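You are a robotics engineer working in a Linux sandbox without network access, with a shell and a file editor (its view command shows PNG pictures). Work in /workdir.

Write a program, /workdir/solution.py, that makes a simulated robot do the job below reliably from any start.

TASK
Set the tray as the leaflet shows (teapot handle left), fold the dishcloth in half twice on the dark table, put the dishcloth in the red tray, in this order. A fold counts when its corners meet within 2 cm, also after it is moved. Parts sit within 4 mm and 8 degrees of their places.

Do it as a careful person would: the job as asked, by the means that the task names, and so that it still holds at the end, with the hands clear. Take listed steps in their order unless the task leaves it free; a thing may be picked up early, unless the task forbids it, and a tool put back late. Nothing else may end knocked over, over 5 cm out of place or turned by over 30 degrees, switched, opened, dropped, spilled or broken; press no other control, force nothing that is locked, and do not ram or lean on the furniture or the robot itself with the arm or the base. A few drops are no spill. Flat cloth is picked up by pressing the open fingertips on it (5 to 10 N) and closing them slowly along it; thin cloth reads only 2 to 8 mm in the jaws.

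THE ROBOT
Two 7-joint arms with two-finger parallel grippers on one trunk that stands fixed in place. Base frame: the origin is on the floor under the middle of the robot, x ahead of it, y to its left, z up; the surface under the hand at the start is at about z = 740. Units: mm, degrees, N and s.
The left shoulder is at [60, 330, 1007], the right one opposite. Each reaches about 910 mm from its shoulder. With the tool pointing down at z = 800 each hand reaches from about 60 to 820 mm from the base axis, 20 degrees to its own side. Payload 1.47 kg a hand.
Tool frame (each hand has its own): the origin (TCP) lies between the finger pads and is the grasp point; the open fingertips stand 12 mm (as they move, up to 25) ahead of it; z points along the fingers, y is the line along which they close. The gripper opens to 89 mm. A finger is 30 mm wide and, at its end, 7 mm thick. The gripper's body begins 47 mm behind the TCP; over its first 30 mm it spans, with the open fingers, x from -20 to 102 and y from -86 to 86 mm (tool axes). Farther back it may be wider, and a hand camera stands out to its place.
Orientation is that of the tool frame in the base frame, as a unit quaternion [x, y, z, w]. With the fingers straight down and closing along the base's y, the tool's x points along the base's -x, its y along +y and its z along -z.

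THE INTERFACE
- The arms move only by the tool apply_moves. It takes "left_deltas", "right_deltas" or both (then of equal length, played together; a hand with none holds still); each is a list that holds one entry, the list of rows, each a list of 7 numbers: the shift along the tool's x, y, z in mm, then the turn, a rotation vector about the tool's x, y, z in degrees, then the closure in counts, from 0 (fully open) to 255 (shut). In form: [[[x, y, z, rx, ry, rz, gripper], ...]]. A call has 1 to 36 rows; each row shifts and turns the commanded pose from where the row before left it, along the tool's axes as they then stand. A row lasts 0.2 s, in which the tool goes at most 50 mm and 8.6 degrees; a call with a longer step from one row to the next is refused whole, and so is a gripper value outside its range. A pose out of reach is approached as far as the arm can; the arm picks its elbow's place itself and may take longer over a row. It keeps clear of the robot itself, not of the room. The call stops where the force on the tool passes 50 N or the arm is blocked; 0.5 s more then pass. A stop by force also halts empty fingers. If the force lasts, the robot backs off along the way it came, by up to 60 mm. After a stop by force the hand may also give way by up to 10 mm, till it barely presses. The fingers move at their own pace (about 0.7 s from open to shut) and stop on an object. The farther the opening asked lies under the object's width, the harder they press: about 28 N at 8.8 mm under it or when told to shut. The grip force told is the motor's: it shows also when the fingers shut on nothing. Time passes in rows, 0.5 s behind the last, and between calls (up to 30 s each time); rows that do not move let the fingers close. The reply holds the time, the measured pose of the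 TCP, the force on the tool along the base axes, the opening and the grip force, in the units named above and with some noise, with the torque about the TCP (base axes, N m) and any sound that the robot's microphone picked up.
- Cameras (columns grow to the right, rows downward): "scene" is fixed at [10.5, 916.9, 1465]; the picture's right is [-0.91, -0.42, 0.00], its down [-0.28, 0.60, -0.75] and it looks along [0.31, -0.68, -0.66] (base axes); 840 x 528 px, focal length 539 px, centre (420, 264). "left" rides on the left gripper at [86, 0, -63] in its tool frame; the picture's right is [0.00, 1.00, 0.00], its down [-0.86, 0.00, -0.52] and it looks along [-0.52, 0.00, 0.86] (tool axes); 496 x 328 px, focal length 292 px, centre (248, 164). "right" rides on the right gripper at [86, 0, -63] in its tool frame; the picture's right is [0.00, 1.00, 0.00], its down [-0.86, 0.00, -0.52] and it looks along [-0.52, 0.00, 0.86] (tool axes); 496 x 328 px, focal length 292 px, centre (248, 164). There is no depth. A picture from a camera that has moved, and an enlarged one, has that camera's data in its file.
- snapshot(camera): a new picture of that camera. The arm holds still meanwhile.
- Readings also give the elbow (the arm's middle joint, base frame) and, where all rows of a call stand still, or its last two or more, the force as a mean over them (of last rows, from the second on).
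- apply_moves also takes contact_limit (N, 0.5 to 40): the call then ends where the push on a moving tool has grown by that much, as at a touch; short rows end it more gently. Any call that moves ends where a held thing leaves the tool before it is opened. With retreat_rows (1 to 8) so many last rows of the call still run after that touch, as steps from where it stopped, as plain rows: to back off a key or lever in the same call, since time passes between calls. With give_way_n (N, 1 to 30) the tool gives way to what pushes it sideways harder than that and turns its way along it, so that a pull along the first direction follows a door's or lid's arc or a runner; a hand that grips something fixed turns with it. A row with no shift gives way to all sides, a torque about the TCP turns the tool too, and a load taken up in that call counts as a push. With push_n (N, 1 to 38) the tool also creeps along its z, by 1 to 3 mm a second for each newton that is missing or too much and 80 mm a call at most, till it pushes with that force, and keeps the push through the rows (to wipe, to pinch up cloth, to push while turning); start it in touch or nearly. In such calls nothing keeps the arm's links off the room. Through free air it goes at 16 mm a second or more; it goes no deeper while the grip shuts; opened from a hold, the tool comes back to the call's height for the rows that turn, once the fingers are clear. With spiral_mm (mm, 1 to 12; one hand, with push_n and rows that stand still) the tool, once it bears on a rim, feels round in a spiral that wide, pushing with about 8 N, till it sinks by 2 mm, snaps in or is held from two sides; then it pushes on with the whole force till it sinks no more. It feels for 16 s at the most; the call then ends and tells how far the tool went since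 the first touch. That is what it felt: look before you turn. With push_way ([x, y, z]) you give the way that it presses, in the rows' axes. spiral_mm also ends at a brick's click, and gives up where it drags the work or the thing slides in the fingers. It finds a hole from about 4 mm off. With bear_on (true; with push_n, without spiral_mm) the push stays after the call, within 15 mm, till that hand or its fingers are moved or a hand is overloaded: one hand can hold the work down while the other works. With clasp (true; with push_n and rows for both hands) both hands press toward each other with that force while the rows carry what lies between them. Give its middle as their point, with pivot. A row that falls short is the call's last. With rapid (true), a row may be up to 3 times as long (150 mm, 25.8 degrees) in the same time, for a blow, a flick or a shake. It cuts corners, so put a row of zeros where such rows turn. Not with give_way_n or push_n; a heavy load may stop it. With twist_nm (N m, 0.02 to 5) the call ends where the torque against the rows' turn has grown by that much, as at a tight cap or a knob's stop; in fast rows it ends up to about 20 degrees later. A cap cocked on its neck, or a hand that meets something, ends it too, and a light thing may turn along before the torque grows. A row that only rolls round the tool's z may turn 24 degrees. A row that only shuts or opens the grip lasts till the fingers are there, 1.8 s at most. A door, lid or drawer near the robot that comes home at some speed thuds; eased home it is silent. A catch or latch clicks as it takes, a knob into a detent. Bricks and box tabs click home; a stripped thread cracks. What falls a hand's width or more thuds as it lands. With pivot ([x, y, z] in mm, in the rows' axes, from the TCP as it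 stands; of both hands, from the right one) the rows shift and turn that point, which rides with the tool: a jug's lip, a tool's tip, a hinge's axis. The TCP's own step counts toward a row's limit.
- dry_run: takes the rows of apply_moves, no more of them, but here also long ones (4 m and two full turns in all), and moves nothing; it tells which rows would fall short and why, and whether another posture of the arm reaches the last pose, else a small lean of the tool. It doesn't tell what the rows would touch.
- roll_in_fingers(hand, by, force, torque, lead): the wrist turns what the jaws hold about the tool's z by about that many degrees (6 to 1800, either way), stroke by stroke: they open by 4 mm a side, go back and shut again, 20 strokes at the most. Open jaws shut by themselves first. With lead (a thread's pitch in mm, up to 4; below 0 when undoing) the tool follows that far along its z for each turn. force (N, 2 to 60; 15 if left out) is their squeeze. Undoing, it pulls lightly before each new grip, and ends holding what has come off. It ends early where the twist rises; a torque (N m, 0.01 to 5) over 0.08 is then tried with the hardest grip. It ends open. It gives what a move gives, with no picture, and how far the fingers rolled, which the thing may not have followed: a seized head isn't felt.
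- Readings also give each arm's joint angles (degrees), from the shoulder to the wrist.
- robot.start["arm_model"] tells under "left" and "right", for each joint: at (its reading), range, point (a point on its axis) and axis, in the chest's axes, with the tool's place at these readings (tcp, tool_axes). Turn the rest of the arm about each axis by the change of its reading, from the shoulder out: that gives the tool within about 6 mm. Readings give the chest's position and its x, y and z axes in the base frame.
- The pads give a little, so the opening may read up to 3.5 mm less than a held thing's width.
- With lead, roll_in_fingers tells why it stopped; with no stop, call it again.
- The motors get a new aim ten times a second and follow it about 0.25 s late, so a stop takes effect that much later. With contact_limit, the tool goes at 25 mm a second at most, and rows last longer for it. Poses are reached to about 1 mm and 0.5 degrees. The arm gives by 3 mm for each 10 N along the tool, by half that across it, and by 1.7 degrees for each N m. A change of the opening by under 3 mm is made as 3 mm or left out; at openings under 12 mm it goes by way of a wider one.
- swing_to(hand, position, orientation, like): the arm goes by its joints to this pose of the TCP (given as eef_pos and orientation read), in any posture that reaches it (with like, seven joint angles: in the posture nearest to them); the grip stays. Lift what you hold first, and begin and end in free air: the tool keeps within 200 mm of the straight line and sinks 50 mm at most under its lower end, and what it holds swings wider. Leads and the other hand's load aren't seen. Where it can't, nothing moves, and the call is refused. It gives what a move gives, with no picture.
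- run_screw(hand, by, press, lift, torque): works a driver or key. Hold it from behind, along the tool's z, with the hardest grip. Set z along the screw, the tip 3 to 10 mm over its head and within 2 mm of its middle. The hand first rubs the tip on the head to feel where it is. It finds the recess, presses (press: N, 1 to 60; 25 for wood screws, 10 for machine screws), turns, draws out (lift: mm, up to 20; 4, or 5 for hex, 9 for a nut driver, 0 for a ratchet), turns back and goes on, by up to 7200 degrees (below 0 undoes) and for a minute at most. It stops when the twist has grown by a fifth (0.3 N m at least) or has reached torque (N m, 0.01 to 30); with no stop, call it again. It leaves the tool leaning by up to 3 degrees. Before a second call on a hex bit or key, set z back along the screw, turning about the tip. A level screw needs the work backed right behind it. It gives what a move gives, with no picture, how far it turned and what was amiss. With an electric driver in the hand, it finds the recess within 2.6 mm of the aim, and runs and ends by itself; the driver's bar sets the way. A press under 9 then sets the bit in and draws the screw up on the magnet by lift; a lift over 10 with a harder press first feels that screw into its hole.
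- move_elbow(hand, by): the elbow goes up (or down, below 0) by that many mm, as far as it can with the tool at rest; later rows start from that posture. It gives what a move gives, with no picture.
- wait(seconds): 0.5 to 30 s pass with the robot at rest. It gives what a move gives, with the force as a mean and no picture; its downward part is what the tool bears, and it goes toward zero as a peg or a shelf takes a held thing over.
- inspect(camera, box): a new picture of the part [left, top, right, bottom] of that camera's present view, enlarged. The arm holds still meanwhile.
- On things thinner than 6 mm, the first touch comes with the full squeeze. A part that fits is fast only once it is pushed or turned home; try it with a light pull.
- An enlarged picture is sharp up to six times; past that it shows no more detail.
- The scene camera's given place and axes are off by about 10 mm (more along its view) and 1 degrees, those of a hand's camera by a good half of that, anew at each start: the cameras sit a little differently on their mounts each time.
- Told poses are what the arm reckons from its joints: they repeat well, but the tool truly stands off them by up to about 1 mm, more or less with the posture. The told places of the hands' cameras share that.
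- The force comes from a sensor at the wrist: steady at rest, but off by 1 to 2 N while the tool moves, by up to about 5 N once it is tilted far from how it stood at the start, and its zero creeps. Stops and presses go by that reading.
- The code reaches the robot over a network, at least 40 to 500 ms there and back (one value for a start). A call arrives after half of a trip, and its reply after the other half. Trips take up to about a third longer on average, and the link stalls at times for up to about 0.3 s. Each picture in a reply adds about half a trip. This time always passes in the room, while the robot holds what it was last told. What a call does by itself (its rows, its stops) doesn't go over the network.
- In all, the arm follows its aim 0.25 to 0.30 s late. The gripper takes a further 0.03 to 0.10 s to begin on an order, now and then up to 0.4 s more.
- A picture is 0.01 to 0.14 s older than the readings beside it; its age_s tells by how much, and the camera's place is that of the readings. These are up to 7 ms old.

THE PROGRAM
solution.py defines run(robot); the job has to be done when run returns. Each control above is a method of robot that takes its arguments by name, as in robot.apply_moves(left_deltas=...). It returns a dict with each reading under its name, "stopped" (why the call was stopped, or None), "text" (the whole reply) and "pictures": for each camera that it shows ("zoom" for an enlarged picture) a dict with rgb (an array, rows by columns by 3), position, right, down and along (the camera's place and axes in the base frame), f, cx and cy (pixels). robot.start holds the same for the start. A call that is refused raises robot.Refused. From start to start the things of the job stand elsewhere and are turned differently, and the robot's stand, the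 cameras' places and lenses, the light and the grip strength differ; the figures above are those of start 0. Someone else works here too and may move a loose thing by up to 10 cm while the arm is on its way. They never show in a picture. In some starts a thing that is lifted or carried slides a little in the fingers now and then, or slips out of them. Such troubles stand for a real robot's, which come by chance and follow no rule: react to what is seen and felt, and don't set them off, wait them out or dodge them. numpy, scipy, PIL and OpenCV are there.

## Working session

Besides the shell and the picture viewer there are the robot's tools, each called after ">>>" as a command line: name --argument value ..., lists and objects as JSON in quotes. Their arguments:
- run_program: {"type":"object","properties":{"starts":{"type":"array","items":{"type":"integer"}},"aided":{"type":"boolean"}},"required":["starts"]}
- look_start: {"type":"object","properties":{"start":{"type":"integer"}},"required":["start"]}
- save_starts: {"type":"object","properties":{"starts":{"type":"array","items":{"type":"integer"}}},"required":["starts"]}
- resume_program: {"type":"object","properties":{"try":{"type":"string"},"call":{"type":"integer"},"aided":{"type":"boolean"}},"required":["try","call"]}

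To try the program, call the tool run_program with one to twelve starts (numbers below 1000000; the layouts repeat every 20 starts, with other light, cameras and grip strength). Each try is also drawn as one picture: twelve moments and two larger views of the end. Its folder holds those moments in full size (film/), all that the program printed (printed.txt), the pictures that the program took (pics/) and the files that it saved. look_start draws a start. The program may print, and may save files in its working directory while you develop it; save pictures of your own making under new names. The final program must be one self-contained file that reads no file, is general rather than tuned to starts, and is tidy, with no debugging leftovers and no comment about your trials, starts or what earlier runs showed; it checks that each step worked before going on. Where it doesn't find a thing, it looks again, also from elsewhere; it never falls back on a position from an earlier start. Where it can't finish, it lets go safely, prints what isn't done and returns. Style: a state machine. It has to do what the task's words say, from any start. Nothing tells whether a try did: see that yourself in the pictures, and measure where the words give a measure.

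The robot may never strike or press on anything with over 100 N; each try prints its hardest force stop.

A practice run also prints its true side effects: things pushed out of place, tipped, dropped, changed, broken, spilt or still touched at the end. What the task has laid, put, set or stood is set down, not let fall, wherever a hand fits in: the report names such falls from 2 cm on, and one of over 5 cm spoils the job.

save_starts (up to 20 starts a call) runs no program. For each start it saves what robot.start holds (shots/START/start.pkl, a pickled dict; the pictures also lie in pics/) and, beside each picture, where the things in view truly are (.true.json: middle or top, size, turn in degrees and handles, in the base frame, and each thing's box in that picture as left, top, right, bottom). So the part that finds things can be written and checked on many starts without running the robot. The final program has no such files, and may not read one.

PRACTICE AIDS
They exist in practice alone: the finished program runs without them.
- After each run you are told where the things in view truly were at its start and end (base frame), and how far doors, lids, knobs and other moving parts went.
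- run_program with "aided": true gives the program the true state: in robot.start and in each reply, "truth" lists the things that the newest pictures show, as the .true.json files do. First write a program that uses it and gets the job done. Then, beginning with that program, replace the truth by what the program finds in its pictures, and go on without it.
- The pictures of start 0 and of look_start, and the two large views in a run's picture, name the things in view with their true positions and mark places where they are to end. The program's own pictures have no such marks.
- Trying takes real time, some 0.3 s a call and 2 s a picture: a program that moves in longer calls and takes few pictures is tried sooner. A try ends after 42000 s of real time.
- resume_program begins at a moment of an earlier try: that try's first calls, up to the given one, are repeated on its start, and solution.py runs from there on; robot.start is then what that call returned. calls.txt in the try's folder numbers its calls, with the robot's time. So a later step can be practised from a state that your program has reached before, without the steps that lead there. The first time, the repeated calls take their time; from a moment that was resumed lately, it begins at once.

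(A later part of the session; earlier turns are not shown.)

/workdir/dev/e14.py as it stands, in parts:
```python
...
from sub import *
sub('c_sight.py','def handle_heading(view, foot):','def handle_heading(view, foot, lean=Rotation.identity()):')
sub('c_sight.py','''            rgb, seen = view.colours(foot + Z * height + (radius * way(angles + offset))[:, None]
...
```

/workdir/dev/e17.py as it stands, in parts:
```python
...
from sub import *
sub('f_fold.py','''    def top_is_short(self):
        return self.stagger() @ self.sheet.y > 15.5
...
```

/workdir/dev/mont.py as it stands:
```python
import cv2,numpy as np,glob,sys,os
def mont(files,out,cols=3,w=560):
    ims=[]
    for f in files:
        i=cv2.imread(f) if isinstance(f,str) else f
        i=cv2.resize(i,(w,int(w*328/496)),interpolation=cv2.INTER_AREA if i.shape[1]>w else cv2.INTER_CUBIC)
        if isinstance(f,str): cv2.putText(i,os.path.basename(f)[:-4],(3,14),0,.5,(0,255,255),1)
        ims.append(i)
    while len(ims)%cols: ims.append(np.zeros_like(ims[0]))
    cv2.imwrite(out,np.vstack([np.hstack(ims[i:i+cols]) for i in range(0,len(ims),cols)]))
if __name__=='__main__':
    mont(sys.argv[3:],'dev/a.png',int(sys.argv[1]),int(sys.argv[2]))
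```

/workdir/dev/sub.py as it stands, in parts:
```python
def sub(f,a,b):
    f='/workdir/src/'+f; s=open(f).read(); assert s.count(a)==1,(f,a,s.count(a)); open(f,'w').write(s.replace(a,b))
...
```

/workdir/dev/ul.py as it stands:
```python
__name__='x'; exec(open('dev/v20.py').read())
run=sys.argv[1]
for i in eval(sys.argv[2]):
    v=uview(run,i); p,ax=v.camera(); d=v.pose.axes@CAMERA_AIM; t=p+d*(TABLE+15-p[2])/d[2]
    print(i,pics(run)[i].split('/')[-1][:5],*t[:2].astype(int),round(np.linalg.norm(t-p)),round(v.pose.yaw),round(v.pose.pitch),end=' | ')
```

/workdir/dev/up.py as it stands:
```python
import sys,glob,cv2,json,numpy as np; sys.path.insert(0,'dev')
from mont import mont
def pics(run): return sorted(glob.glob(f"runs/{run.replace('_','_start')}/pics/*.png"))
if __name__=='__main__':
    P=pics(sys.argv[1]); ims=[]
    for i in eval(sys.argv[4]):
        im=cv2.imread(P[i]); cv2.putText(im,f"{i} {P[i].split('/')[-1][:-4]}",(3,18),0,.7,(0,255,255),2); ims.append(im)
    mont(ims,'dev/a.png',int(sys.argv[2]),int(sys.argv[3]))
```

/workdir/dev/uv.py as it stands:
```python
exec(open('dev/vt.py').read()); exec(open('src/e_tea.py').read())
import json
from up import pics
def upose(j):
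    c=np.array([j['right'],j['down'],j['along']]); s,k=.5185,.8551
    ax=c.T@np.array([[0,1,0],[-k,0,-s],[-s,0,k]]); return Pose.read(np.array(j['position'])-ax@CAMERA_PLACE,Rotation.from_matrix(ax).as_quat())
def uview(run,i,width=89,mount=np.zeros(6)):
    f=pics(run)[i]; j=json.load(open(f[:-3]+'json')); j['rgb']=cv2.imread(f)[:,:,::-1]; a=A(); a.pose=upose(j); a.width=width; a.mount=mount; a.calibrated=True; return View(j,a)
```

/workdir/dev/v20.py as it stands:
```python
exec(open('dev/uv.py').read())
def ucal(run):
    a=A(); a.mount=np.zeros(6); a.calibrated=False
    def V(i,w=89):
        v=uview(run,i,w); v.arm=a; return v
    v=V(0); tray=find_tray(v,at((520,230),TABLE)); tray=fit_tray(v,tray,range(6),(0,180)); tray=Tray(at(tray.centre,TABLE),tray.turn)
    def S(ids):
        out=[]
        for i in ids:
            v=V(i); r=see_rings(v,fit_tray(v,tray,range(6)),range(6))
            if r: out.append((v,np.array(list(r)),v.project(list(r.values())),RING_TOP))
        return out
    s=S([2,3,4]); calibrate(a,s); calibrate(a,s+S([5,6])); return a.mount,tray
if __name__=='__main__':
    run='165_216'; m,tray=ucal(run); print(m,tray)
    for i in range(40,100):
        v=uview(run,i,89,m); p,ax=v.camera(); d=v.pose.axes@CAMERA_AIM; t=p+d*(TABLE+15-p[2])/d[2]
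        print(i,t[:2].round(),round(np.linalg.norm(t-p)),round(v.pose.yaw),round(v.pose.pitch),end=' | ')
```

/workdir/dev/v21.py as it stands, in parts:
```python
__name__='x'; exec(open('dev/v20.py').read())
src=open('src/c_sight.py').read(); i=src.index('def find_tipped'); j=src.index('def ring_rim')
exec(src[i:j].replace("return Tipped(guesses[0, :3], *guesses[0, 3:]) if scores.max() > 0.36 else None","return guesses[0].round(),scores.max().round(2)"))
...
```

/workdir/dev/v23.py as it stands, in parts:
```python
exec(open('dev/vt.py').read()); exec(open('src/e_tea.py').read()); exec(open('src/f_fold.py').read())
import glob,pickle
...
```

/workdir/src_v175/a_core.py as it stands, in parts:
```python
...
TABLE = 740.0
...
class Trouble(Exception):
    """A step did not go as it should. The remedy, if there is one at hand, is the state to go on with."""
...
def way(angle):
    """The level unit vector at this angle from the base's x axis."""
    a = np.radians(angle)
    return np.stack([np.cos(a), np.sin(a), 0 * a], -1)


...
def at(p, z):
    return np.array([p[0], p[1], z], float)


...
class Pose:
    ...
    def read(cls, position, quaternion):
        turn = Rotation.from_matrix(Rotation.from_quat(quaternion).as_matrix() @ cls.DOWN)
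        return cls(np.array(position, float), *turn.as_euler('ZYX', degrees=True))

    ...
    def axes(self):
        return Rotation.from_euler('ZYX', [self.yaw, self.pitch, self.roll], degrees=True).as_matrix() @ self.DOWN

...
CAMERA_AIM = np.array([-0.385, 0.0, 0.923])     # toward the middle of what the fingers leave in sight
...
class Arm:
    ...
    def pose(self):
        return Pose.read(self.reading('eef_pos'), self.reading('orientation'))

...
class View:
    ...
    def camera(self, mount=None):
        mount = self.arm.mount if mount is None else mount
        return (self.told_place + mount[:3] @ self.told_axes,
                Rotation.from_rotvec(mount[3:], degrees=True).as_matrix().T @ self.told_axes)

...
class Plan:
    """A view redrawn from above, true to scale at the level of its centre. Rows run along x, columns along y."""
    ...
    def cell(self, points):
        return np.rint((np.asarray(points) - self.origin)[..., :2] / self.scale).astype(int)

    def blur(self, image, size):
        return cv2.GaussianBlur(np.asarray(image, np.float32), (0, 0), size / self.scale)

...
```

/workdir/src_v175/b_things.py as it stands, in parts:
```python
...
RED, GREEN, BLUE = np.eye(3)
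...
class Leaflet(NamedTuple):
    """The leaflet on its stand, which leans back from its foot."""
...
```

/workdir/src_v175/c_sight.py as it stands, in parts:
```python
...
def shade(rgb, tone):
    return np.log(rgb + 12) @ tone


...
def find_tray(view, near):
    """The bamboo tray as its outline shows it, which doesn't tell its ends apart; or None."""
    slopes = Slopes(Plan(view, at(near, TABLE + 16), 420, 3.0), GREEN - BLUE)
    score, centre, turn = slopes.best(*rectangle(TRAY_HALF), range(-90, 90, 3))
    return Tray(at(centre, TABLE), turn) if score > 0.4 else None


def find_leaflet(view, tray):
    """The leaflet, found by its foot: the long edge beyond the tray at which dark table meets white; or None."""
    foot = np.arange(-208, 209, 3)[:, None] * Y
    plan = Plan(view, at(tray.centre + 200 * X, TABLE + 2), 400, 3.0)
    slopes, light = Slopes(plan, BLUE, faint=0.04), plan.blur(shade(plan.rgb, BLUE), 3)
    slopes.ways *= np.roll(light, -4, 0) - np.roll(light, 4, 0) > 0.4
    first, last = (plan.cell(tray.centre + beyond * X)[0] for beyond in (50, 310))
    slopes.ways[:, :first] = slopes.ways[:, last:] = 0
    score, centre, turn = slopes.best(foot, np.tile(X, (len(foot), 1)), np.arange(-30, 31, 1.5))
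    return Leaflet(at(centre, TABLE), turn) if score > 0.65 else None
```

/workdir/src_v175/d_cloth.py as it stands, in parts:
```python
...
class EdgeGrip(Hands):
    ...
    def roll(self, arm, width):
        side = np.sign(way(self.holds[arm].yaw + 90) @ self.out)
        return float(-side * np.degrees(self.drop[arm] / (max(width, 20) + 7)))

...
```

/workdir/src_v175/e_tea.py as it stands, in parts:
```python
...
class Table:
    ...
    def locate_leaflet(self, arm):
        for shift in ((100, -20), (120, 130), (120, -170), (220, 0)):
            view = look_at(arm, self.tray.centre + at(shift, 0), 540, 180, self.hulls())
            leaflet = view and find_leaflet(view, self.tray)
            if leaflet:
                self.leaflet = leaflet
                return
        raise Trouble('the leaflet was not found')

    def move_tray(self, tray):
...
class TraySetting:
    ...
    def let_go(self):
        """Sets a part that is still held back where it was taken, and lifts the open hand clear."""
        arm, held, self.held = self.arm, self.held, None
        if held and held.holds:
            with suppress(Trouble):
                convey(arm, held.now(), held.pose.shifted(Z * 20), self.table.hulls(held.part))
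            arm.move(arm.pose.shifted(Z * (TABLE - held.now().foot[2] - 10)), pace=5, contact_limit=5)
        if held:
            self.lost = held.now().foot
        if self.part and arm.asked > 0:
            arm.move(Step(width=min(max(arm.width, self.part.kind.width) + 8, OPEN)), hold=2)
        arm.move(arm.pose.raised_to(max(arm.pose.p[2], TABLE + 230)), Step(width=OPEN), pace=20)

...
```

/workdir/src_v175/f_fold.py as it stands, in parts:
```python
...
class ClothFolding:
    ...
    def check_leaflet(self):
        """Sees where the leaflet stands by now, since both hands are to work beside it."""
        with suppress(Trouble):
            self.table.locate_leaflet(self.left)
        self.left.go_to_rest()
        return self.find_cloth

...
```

View /workdir/dev/a.png

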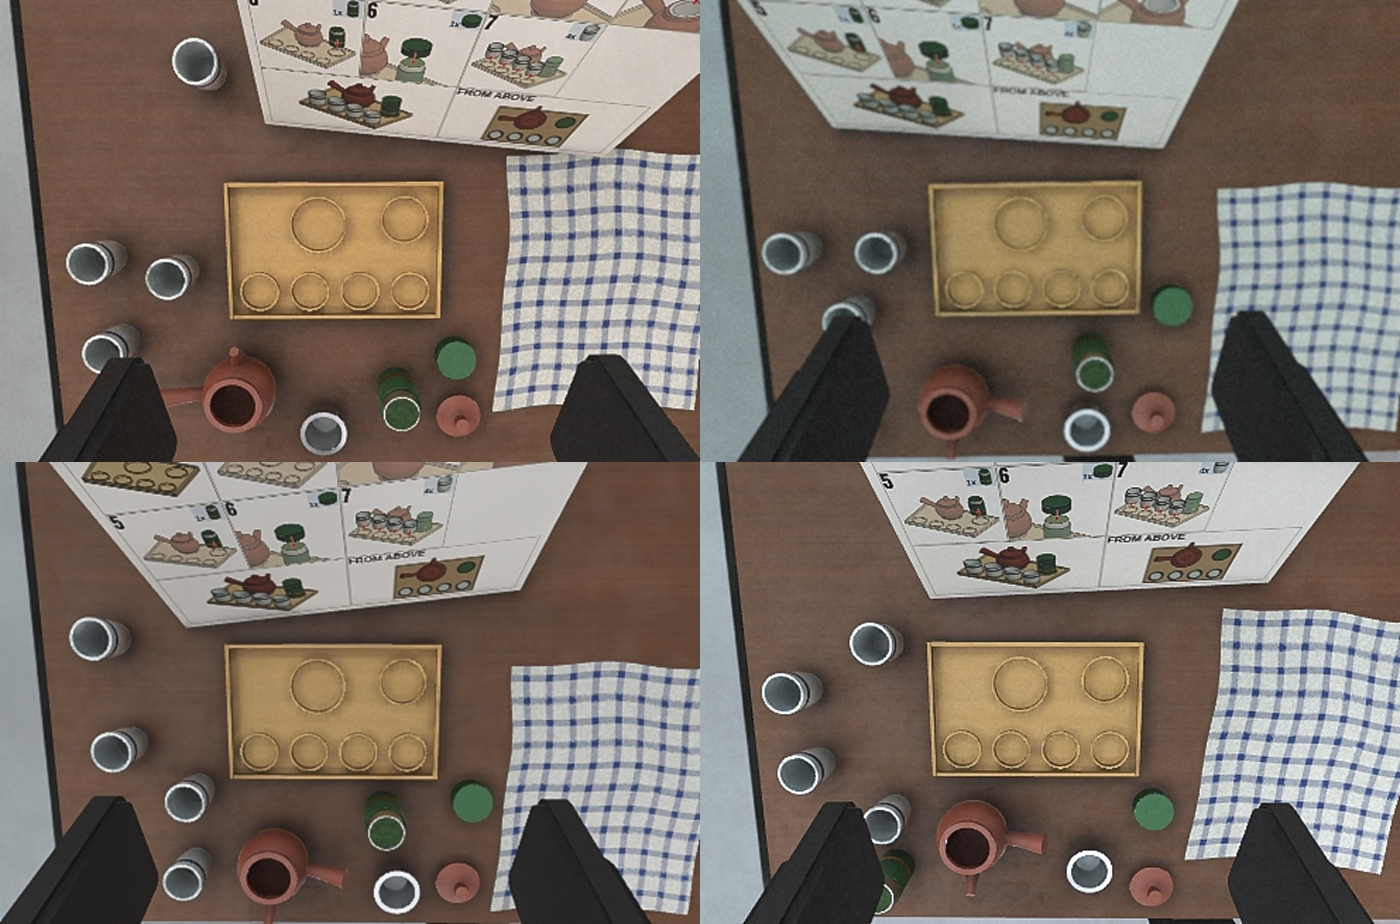

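```bash
cd /workdir && python3 - <<'E'
import sys; sys.path.insert(0,'dev')
from sub import *
sub('c_sight.py','''    """The leaflet, found by its foot: the long edge beyond the tray at which dark table meets white; or None."""''','''    """The leaflet, found by its foot beyond the tray, or None. It is white all along, and mostly meets dark table."""''')
sub('c_sight.py','''    slopes.ways *= np.roll(light, -4, 0) - np.roll(light, 4, 0) > 0.4
''','''    before, beyond = np.roll(light, 4, 0), np.roll(light, -4, 0)
    slopes.ways *= beyond - before > 0.4
    slopes.ways[0] -= 0.5 * (beyond < np.percentile(light[plan.seen], 95) - 0.7)
''')
sub('c_sight.py','''    first, last = (plan.cell(tray.centre + beyond * X)[0] for beyond in (50, 310))''','''    first, last = (plan.cell(tray.centre + ahead * X)[0] for ahead in (50, 310))''')
sub('c_sight.py','if score > 0.65 else None','if score > 0.45 else None')
E
sed -i 's#def pics(run): return sorted(glob.glob(f"runs/{run.replace(._.,._start.)}/pics/\*.png"))#def pics(run): return [p for p in sorted(glob.glob("runs/"+run.replace("_","_start")+"/pics/*.png")) if "/000_" not in p]#' dev/up.py; head -3 dev/up.py
cat > dev/v25.py <<'E'
__name__='x'; exec(open('dev/v20.py').read())
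import glob
src=open('src/c_sight.py').read(); i=src.index('def find_leaflet')
exec(src[i:].replace("return Leaflet(at(centre, TABLE), turn) if score > 0.45 else None","return *centre[:2].astype(int).tolist(),float(turn),round(float(score),2)"))
new=find_leaflet
src=open('src_v175/c_sight.py').read(); i=src.index('def find_leaflet')
exec(src[i:].replace("return Leaflet(at(centre, TABLE), turn) if score > 0.65 else None","return *centre[:2].astype(int).tolist(),float(turn),round(float(score),2)"))
for d in sorted(glob.glob('runs/175_start*')+glob.glob('runs/16[56]_start*')):
    run=d[5:].replace('start','')
    v=uview(run,0); tray=find_tray(v,at((520,230),TABLE))
    for i in range(len(pics(run))):
        if 'left' not in pics(run)[i]: continue
        v=uview(run,i,89); p,ax=v.camera(); d=v.pose.axes@CAMERA_AIM; t=p+d*(TABLE-p[2])/d[2]
        if np.linalg.norm(t-p)>500 and t[0]>tray.centre[0]+70:
            a,b=new(v,tray),find_leaflet(v,tray)
            if abs(a[1]-b[1])>6 or a[3]<0.8: print(run,i,a,b)
E
python3 dev/v25.py
```

```text
import sys,glob,cv2,json,numpy as np; sys.path.insert(0,'dev')
from mont import mont
def pics(run): return [p for p in sorted(glob.glob("runs/"+run.replace("_","_start")+"/pics/*.png")) if "/000_" not in p]
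165_202 60 (731, 181, -4.5, 0.64) (734, 187, -4.5, 0.76)
165_202 81 (734, 187, -4.5, 0.64) (734, 184, -4.5, 0.75)
165_202 88 (728, 166, -4.5, 0.68) (734, 184, -4.5, 0.75)
165_202 95 (728, 163, -4.5, 0.69) (734, 184, -4.5, 0.75)
165_202 102 (728, 160, -4.5, 0.66) (734, 184, -4.5, 0.77)
165_207 1 (752, 274, 3.0, 0.64) (752, 274, 3.0, 0.75)
165_207 60 (752, 259, 1.5, 0.63) (752, 277, 3.0, 0.73)
165_208 63 (665, 268, 6.0, 0.78) (668, 244, 6.0, 0.81)
165_208 89 (665, 268, 6.0, 0.78) (665, 268, 6.0, 0.81)
165_212 61 (650, 208, 3.0, 0.83) (650, 223, 3.0, 0.85)
165_213 31 (701, 37, 6.0, 0.84) (704, 22, 6.0, 0.87)
165_214 1 (617, 145, -9.0, 0.66) (617, 145, -9.0, 0.77)
165_214 46 (617, 145, -9.0, 0.63) (617, 145, -9.0, 0.74)
165_214 74 (617, 145, -9.0, 0.62) (617, 145, -9.0, 0.74)
165_215 1 (689, 247, 3.0, 0.69) (689, 247, 3.0, 0.77)
165_215 34 (689, 253, 3.0, 0.64) (689, 253, 3.0, 0.74)
165_215 70 (689, 253, 3.0, 0.66) (689, 253, 3.0, 0.75)
165_216 1 (761, 166, 0.0, 0.69) (764, 175, 0.0, 0.77)
165_216 41 (761, 172, -1.5, 0.68) (764, 175, 0.0, 0.76)
165_216 67 (761, 169, 0.0, 0.75) (764, 175, 0.0, 0.77)
165_216 93 (761, 175, -1.5, 0.7) (764, 175, 0.0, 0.76)
165_216 119 (761, 169, 0.0, 0.77) (761, 169, 0.0, 0.79)
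165_216 145 (761, 169, 0.0, 0.76) (761, 169, 0.0, 0.78)
165_216 171 (761, 175, -1.5, 0.7) (764, 175, 0.0, 0.76)
165_217 1 (620, 112, -6.0, 0.67) (629, 190, -6.0, 0.68)
165_217 18 (620, 112, -6.0, 0.67) (632, 211, -6.0, 0.68)
165_217 77 (620, 112, -6.0, 0.66) (626, 169, -6.0, 0.67)
165_218 1 (719, 100, 7.5, 0.76) (722, 88, 7.5, 0.79)
165_218 59 (719, 100, 7.5, 0.72) (722, 85, 7.5, 0.77)
166_202 1 (728, 160, -4.5, 0.78) (731, 181, -4.5, 0.81)
166_202 60 (728, 160, -4.5, 0.66) (731, 172, -4.5, 0.77)
166_203 1 (707, 193, 0.0, 0.61) (707, 193, 0.0, 0.71)
166_203 61 (707, 193, 0.0, 0.54) (707, 193, 0.0, 0.67)
166_203 62 (701, 196, 0.0, 0.64) (701, 196, 0.0, 0.69)
166_204 1 (584, 295, 0.0, 0.73) (584, 295, 0.0, 0.86)
166_204 53 (584, 295, 0.0, 0.57) (584, 295, 0.0, 0.73)
166_204 64 (584, 295, 0.0, 0.54) (584, 295, 0.0, 0.71)
166_204 75 (584, 295, 0.0, 0.54) (584, 295, 0.0, 0.7)
166_204 95 (584, 295, 0.0, 0.54) (584, 295, 0.0, 0.71)
166_205 1 (755, 79, 1.5, 0.58) (755, 79, 1.5, 0.69)
166_205 64 (755, 79, 1.5, 0.56) (758, 76, 1.5, 0.67)
166_206 1 (611, 211, 3.0, 0.65) (611, 211, 3.0, 0.76)
166_206 62 (611, 211, 3.0, 0.58) (611, 211, 3.0, 0.71)
166_210 61 (623, 337, -6.0, 0.73) (626, 355, -6.0, 0.77)
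166_216 1 (761, 166, 0.0, 0.71) (764, 175, 0.0, 0.77)
166_216 62 (761, 175, -1.5, 0.72) (764, 175, 0.0, 0.76)
166_219 1 (725, 112, 3.0, 0.77) (725, 115, 3.0, 0.82)
166_219 16 (725, 112, 3.0, 0.76) (725, 115, 3.0, 0.8)
166_219 40 (725, 112, 3.0, 0.78) (725, 115, 3.0, 0.82)
166_219 54 (725, 112, 3.0, 0.76) (725, 115, 3.0, 0.81)
166_219 68 (725, 118, 3.0, 0.73) (725, 118, 3.0, 0.79)
166_219 82 (725, 112, 3.0, 0.76) (725, 115, 3.0, 0.81)
166_222 1 (731, 166, -4.5, 0.71) (731, 163, -4.5, 0.78)
166_222 60 (737, 184, -4.5, 0.59) (737, 184, -4.5, 0.71)
175_220 59 (659, 166, 0.0, 0.76) (662, 163, 1.5, 0.77)
175_227 1 (749, 256, 3.0, 0.74) (749, 262, 3.0, 0.77)
175_227 59 (749, 256, 3.0, 0.73) (749, 259, 3.0, 0.75)
175_228 1 (665, 271, 6.0, 0.78) (668, 244, 6.0, 0.8)
175_228 60 (668, 244, 6.0, 0.76) (668, 247, 6.0, 0.79)
175_232 1 (647, 208, 3.0, 0.77) (650, 193, 3.0, 0.8)
175_232 61 (647, 208, 3.0, 0.73) (650, 196, 3.0, 0.79)
175_234 1 (617, 130, -9.0, 0.69) (620, 145, -9.0, 0.78)
175_234 63 (620, 145, -9.0, 0.67) (620, 145, -9.0, 0.77)
175_235 1 (689, 238, 3.0, 0.75) (689, 244, 3.0, 0.81)
175_235 60 (689, 232, 3.0, 0.7) (689, 235, 3.0, 0.76)
175_237 1 (620, 109, -6.0, 0.62) (626, 157, -6.0, 0.65)
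175_237 2 (620, 100, -6.0, 0.67) (626, 157, -6.0, 0.68)
175_237 19 (620, 109, -6.0, 0.65) (626, 163, -6.0, 0.67)
175_237 20 (620, 100, -6.0, 0.66) (626, 151, -6.0, 0.67)
175_237 21 (620, 127, -6.0, 0.55) (620, 121, -6.0, 0.61)
175_237 22 (617, 112, -6.0, 0.53) (620, 118, -6.0, 0.64)
175_237 24 (620, 112, -6.0, 0.63) (626, 166, -6.0, 0.66)
175_237 25 (620, 100, -6.0, 0.64) (626, 145, -6.0, 0.66)
175_237 26 (620, 127, -6.0, 0.56) (620, 124, -6.0, 0.62)
175_237 27 (617, 112, -6.0, 0.55) (626, 187, -6.0, 0.65)
175_237 29 (620, 109, -6.0, 0.64) (626, 163, -6.0, 0.66)
175_237 30 (620, 100, -6.0, 0.66) (626, 148, -6.0, 0.66)
175_237 31 (620, 127, -6.0, 0.55) (620, 121, -6.0, 0.6)
175_237 32 (617, 112, -6.0, 0.58) (626, 193, -6.0, 0.67)
175_237 47 (620, 106, -6.0, 0.65) (626, 163, -6.0, 0.66)
175_237 48 (620, 100, -6.0, 0.66) (626, 157, -6.0, 0.67)
175_237 78 (620, 109, -6.0, 0.64) (626, 163, -6.0, 0.67)
175_237 79 (620, 100, -6.0, 0.65) (623, 118, -6.0, 0.66)
175_237 80 (620, 124, -6.0, 0.57) (626, 175, -6.0, 0.62)
175_237 81 (617, 112, -6.0, 0.55) (626, 187, -6.0, 0.67)
175_237 83 (620, 106, -6.0, 0.66) (626, 163, -6.0, 0.68)
175_237 84 (620, 100, -6.0, 0.66) (626, 157, -6.0, 0.68)
175_237 85 (620, 124, -6.0, 0.6) (626, 181, -6.0, 0.65)
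175_237 86 (617, 112, -6.0, 0.56) (620, 136, -6.0, 0.65)
175_238 59 (725, 106, 7.5, 0.73) (725, 109, 7.5, 0.77)
175_242 59 (731, 184, -4.5, 0.8) (731, 175, -4.5, 0.84)
```

```bash
cd /workdir && cat runs/175_start242/printed.txt; echo; ls runs/175_start242/pics/*.png | wc -l; python3 dev/ul.py 175_242 "range(40,125)"
```

```text
check: the teapot does not sit in its place
carry: a move did not get through (stopped in row 12 (left hand): the held thing left the tool; the commanded pose is now the measured one)
park: the cup had to be stood on a free spot
check: the cup does not sit in its place
Done.

133
40 157_l 517 -109 81 100 0 | 41 160_l 638 28 187 150 0 | 42 169_l 626 34 226 150 0 | 43 171_l 599 317 205 -180 0 | 44 173_l 621 318 147 -180 0 | 45 176_l 634 318 111 180 0 | 46 183_l 520 230 522 -180 23 | 47 185_l 687 103 526 -180 23 | 48 188_l 587 146 284 -90 23 | 49 190_l 587 125 235 180 23 | 50 192_l 585 103 283 90 23 | 51 194_l 447 34 386 180 23 | 52 197_l 446 273 384 180 23 | 53 199_l 566 396 404 -180 23 | 54 201_l 706 293 435 180 23 | 55 203_l 527 220 218 -60 0 | 56 208_l 517 242 157 -60 0 | 57 213_l 511 253 122 -60 0 | 58 225_l 522 227 524 -180 23 | 59 227_l 688 105 524 -180 23 | 60 230_l 585 147 285 -90 23 | 61 232_l 588 125 235 180 23 | 62 234_l 586 103 283 90 23 | 63 236_l 447 35 385 180 23 | 64 238_l 446 274 385 180 23 | 65 241_l 567 396 404 -180 23 | 66 243_l 707 295 435 -180 23 | 67 245_l 433 209 206 160 1 | 68 249_l 453 203 146 160 0 | 69 253_l 466 198 111 160 0 | 70 256_l 560 13 147 150 0 | 71 262_l 541 23 202 150 0 | 72 266_l 509 366 206 180 0 | 73 268_l 532 366 147 -180 0 | 74 274_l 546 366 111 -180 0 | 75 276_l 526 63 148 80 1 | 76 283_l 532 85 209 80 0 | 77 286_l 598 432 207 -170 0 | 78 288_l 621 436 147 -170 0 | 79 293_l 635 439 111 -170 0 | 80 295_l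 553 132 146 130 0 | 81 300_l 554 131 140 130 0 | 82 304_l 532 157 230 130 0 | 83 306_l 525 165 214 -50 0 | 84 309_l 513 180 156 -50 0 | 85 314_l 502 190 119 -50 0 | 86 317_l 554 132 146 130 1 | 87 324_l 538 151 210 130 0 | 88 326_l 347 375 206 -170 0 | 89 329_l 370 379 147 -170 1 | 90 333_l 383 382 111 -170 0 | 91 336_l 533 252 147 -90 0 | 92 341_l 532 228 210 -90 0 | 93 343_l 588 125 435 180 23 | 94 345_l 586 14 364 -180 23 | 95 347_l 588 235 365 -180 23 | 96 350_l 686 106 525 -180 23 | 97 354_r 450 -226 486 120 23 | 98 356_r 492 -250 425 -90 23 | 99 358_r 513 -251 466 -180 23 | 100 360_r 550 -251 425 90 23 | 101 362_r 513 -447 486 -180 23 | 102 364_r 492 -522 416 180 23 | 103 367_r 551 -250 427 90 23 | 104 369_r 493 -247 476 -180 23 | 105 372_r 483 -385 188 89 1 | 106 384_r 407 -171 325 180 23 | 107 388_r 465 -282 188 -180 -14 | 108 398_l 320 -208 130 0 0 | 109 400_l 318 -106 130 0 0 | 110 401_r 501 -110 125 -180 -14 | 111 403_l 316 -98 130 0 0 | 112 404_r 500 -101 125 -180 -14 | 113 406_l 316 -88 129 0 0 | 114 407_r 500 -92 126 -180 -14 | 115 409_l 317 -86 130 0 0 | 116 410_r 499 -88 126 180 -14 | 117 412_l 316 -84 129 0 0 | 118 413_r 499 -84 126 180 -14 | 119 415_l 317 -81 130 0 0 | 120 416_r 500 -81 126 180 -14 | 121 418_l 316 -78 129 0 0 | 122 419_r 500 -76 126 -180 -14 | 123 438_r 410 -94 317 180 23 | 124 440_r 500 -500 415 180 23 | 
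```

```bash
cd /workdir && cat > dev/v26.py <<'E'
__name__='x'; exec(open('dev/v20.py').read())
from mont import mont
ims=[]
for run,i in (('165_207',1),('166_204',53),('166_205',1),('166_203',61),('166_222',60),('175_228',60)):
    v=uview(run,0); tray=find_tray(v,at((520,230),TABLE)); v=uview(run,i)
    plan = Plan(v, at(tray.centre + 200 * X, TABLE + 2), 400, 3.0)
    L=find_leaflet(v,tray); im=np.ascontiguousarray(plan.rgb[:,:,::-1].astype(np.uint8))
    light=plan.blur(shade(plan.rgb, BLUE), 3); th=np.percentile(light[plan.seen], 95)
    print(run,th,np.round([light[tuple(plan.cell(L.foot+12*X+s*way(L.turn+90)))] for s in range(-210,211,30)],1))
    for s in (-208,208): cv2.circle(im,tuple(int(k) for k in plan.cell(L.foot+s*way(L.turn+90))[::-1]),2,(0,0,255),-1)
    ims.append(np.ascontiguousarray(im[::-1,::-1]))
mont(ims,'dev/a.png',3,450)
E
python3 dev/v26.py
```

```text
165_207 5.4311066 [5.4 5.4 4.9 4.7 4.5 5.  5.4 5.3 5.3 5.2 4.9 5.2 5.3 5.3 5.2]
166_204 5.272456 [5.2 5.  4.3 4.3 4.5 4.1 4.8 4.8 5.  5.  4.5 4.9 5.1 5.2 5.2]
166_205 5.326602 [5.3 5.3 4.5 4.7 4.5 4.4 5.2 5.2 5.3 5.2 4.7 5.2 5.3 5.2 5.1]
166_203 5.3497167 [5.2 5.3 4.7 4.5 4.7 4.5 5.3 5.2 5.2 5.1 4.5 5.  5.3 5.2 5.2]
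166_222 5.407377 [5.4 5.3 4.5 4.5 4.5 5.3 5.3 5.3 5.3 4.6 4.7 5.3 5.3 5.3 4.7]
175_228 5.346316 [4.7 5.3 5.2 4.8 4.7 4.8 5.2 5.2 5.2 5.1 4.4 4.9 5.1 5.2 5.2]
```

View /workdir/dev/a.png

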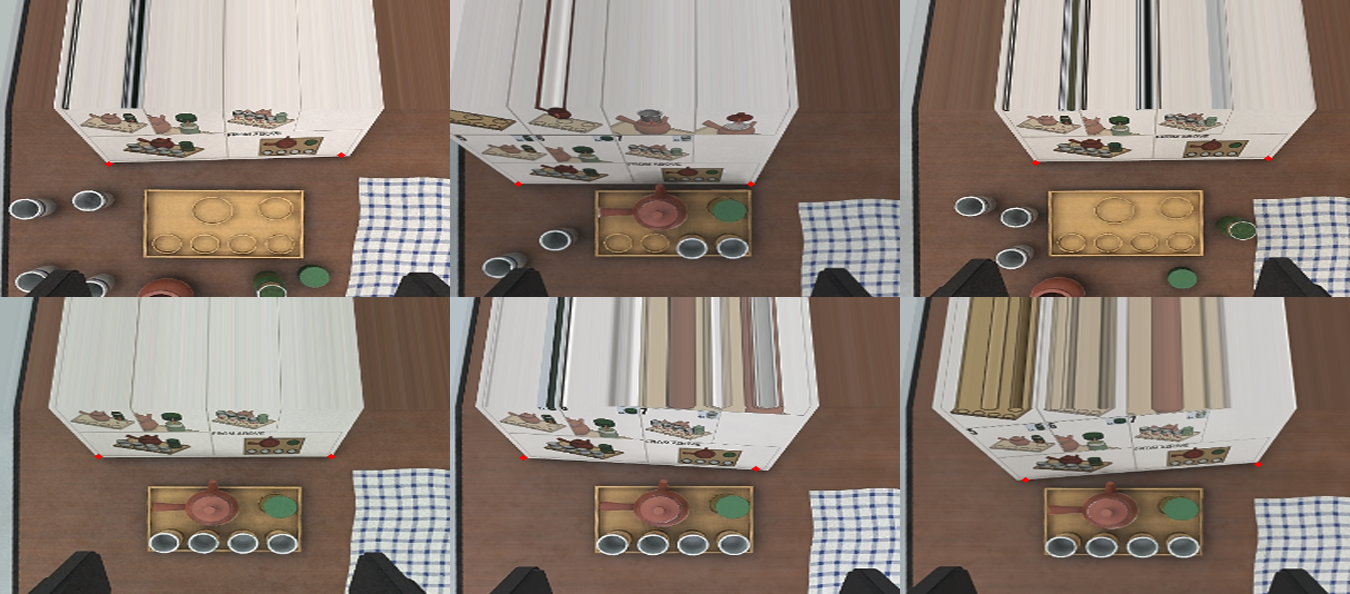

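```bash
cd /workdir && python3 - <<'E'
import sys; sys.path.insert(0,'dev')
from sub import *
sub('c_sight.py','''    before, beyond = np.roll(light, 4, 0), np.roll(light, -4, 0)
''','''    before, beyond = np.roll(light, 3, 0), np.max([np.roll(light, -k, 0) for k in (1, 2, 3)], axis=0)
''')
sub('c_sight.py','np.arange(-30, 31, 1.5))','range(-30, 31))')
sub('e_tea.py','''                self.leaflet = leaflet
                return
        raise Trouble('the leaflet was not found')''','''                self.leaflet = leaflet
                return
        if not self.leaflet:
            raise Trouble('the leaflet was not found')''')
sub('f_fold.py','''        with suppress(Trouble):
            self.table.locate_leaflet(self.left)
''','''        self.table.locate_leaflet(self.left)
''')
E
grep -n "def look_at" -A25 src/b_things.py; python3 dev/v25.py
```

```text
196:def look_at(arm, target, distance, yaw, hulls, slant=0.0):
197-    """A picture of the target from above, or None where the arm has no such pose."""
198-    pose = arm.vantage(target, distance, yaw, slant)
199-    if pose is None or clearance(pose.to_base(hand_points(OPEN)), hulls) < 20:
200-        return None
201-    travel(arm, pose, hulls, OPEN)
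202-    return arm.look()
165_201 37 (743, 130, -4.0, 0.95) (740, 121, -4.5, 0.87)
165_201 77 (743, 130, -4.0, 0.95) (740, 121, -4.5, 0.86)
165_202 60 (731, 163, -5.0, 0.94) (734, 187, -4.5, 0.76)
165_202 81 (731, 163, -5.0, 0.95) (734, 184, -4.5, 0.75)
165_202 88 (731, 163, -5.0, 0.95) (734, 184, -4.5, 0.75)
165_202 95 (731, 163, -5.0, 0.95) (734, 184, -4.5, 0.75)
165_202 102 (731, 163, -5.0, 0.94) (734, 184, -4.5, 0.77)
165_207 1 (752, 265, 2.0, 0.95) (752, 274, 3.0, 0.75)
165_208 1 (668, 256, 7.0, 0.94) (665, 265, 6.0, 0.85)
165_208 63 (668, 259, 7.0, 0.94) (668, 244, 6.0, 0.81)
165_208 89 (668, 259, 7.0, 0.94) (665, 268, 6.0, 0.81)
165_212 61 (653, 205, 3.0, 0.95) (650, 223, 3.0, 0.85)
165_213 1 (704, 28, 6.0, 0.95) (701, 37, 6.0, 0.86)
165_213 75 (704, 25, 6.0, 0.94) (701, 37, 6.0, 0.85)
165_217 1 (623, 112, -5.0, 0.74) (629, 190, -6.0, 0.68)
165_217 18 (623, 109, -5.0, 0.75) (632, 211, -6.0, 0.68)
165_217 77 (623, 112, -5.0, 0.74) (626, 169, -6.0, 0.67)
166_202 1 (731, 163, -5.0, 0.95) (731, 181, -4.5, 0.81)
166_202 60 (731, 163, -5.0, 0.94) (731, 172, -4.5, 0.77)
166_204 64 (584, 295, 0.0, 0.75) (584, 295, 0.0, 0.71)
166_204 75 (584, 295, 0.0, 0.75) (584, 295, 0.0, 0.7)
166_204 95 (584, 295, 0.0, 0.73) (584, 295, 0.0, 0.71)
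166_209 1 (701, 190, -6.0, 0.95) (698, 181, -6.0, 0.89)
166_210 61 (626, 337, -6.0, 0.94) (626, 355, -6.0, 0.77)
166_216 62 (764, 184, -1.0, 0.95) (764, 175, 0.0, 0.76)
166_219 1 (728, 106, 4.0, 0.94) (725, 115, 3.0, 0.82)
166_219 16 (728, 106, 4.0, 0.94) (725, 115, 3.0, 0.8)
166_219 40 (728, 106, 4.0, 0.94) (725, 115, 3.0, 0.82)
166_219 68 (728, 106, 4.0, 0.94) (725, 118, 3.0, 0.79)
166_219 82 (728, 106, 4.0, 0.94) (725, 115, 3.0, 0.81)
166_219 96 (728, 106, 4.0, 0.94) (725, 118, 3.0, 0.83)
166_222 1 (734, 172, -5.0, 0.95) (731, 163, -4.5, 0.78)
166_222 60 (734, 163, -5.0, 0.94) (737, 184, -4.5, 0.71)
175_221 1 (728, 109, -5.0, 0.95) (728, 121, -4.5, 0.92)
175_221 63 (728, 109, -5.0, 0.95) (728, 118, -4.5, 0.91)
175_227 1 (749, 271, 3.0, 0.94) (749, 262, 3.0, 0.77)
175_233 63 (719, 25, 6.0, 0.94) (716, 34, 6.0, 0.86)
175_237 1 (623, 106, -5.0, 0.75) (626, 157, -6.0, 0.65)
175_237 2 (623, 97, -5.0, 0.75) (626, 157, -6.0, 0.68)
175_237 19 (623, 106, -5.0, 0.74) (626, 163, -6.0, 0.67)
175_237 20 (623, 97, -5.0, 0.75) (626, 151, -6.0, 0.67)
175_237 21 (623, 118, -5.0, 0.73) (620, 121, -6.0, 0.61)
175_237 22 (617, 106, -6.0, 0.71) (620, 118, -6.0, 0.64)
175_237 24 (623, 106, -5.0, 0.75) (626, 166, -6.0, 0.66)
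175_237 25 (623, 97, -5.0, 0.74) (626, 145, -6.0, 0.66)
175_237 26 (623, 127, -6.0, 0.73) (620, 124, -6.0, 0.62)
175_237 27 (617, 100, -6.0, 0.71) (626, 187, -6.0, 0.65)
175_237 29 (623, 106, -5.0, 0.74) (626, 163, -6.0, 0.66)
175_237 30 (623, 94, -5.0, 0.75) (626, 148, -6.0, 0.66)
175_237 31 (623, 121, -5.0, 0.76) (620, 121, -6.0, 0.6)
175_237 32 (617, 100, -6.0, 0.71) (626, 193, -6.0, 0.67)
175_237 47 (623, 103, -5.0, 0.76) (626, 163, -6.0, 0.66)
175_237 48 (623, 97, -5.0, 0.74) (626, 157, -6.0, 0.67)
175_237 78 (623, 106, -5.0, 0.74) (626, 163, -6.0, 0.67)
175_237 79 (623, 97, -5.0, 0.75) (623, 118, -6.0, 0.66)
175_237 80 (623, 121, -5.0, 0.77) (626, 175, -6.0, 0.62)
175_237 81 (617, 106, -6.0, 0.72) (626, 187, -6.0, 0.67)
175_237 83 (623, 106, -5.0, 0.74) (626, 163, -6.0, 0.68)
175_237 84 (623, 97, -5.0, 0.75) (626, 157, -6.0, 0.68)
175_237 85 (623, 127, -5.0, 0.75) (626, 181, -6.0, 0.65)
175_237 86 (617, 106, -6.0, 0.72) (620, 136, -6.0, 0.65)
175_238 1 (728, 94, 8.0, 0.95) (725, 106, 7.5, 0.84)
175_238 59 (728, 94, 8.0, 0.94) (725, 109, 7.5, 0.77)
175_242 96 (731, 169, -4.0, 0.93) (731, 178, -4.5, 0.84)
```

```bash
cd /workdir && python3 dev/up.py 175_242 3 496 "[70,71,75,76,80,81,82,84,86,87,94,95]"
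```

```text
(no output)
```

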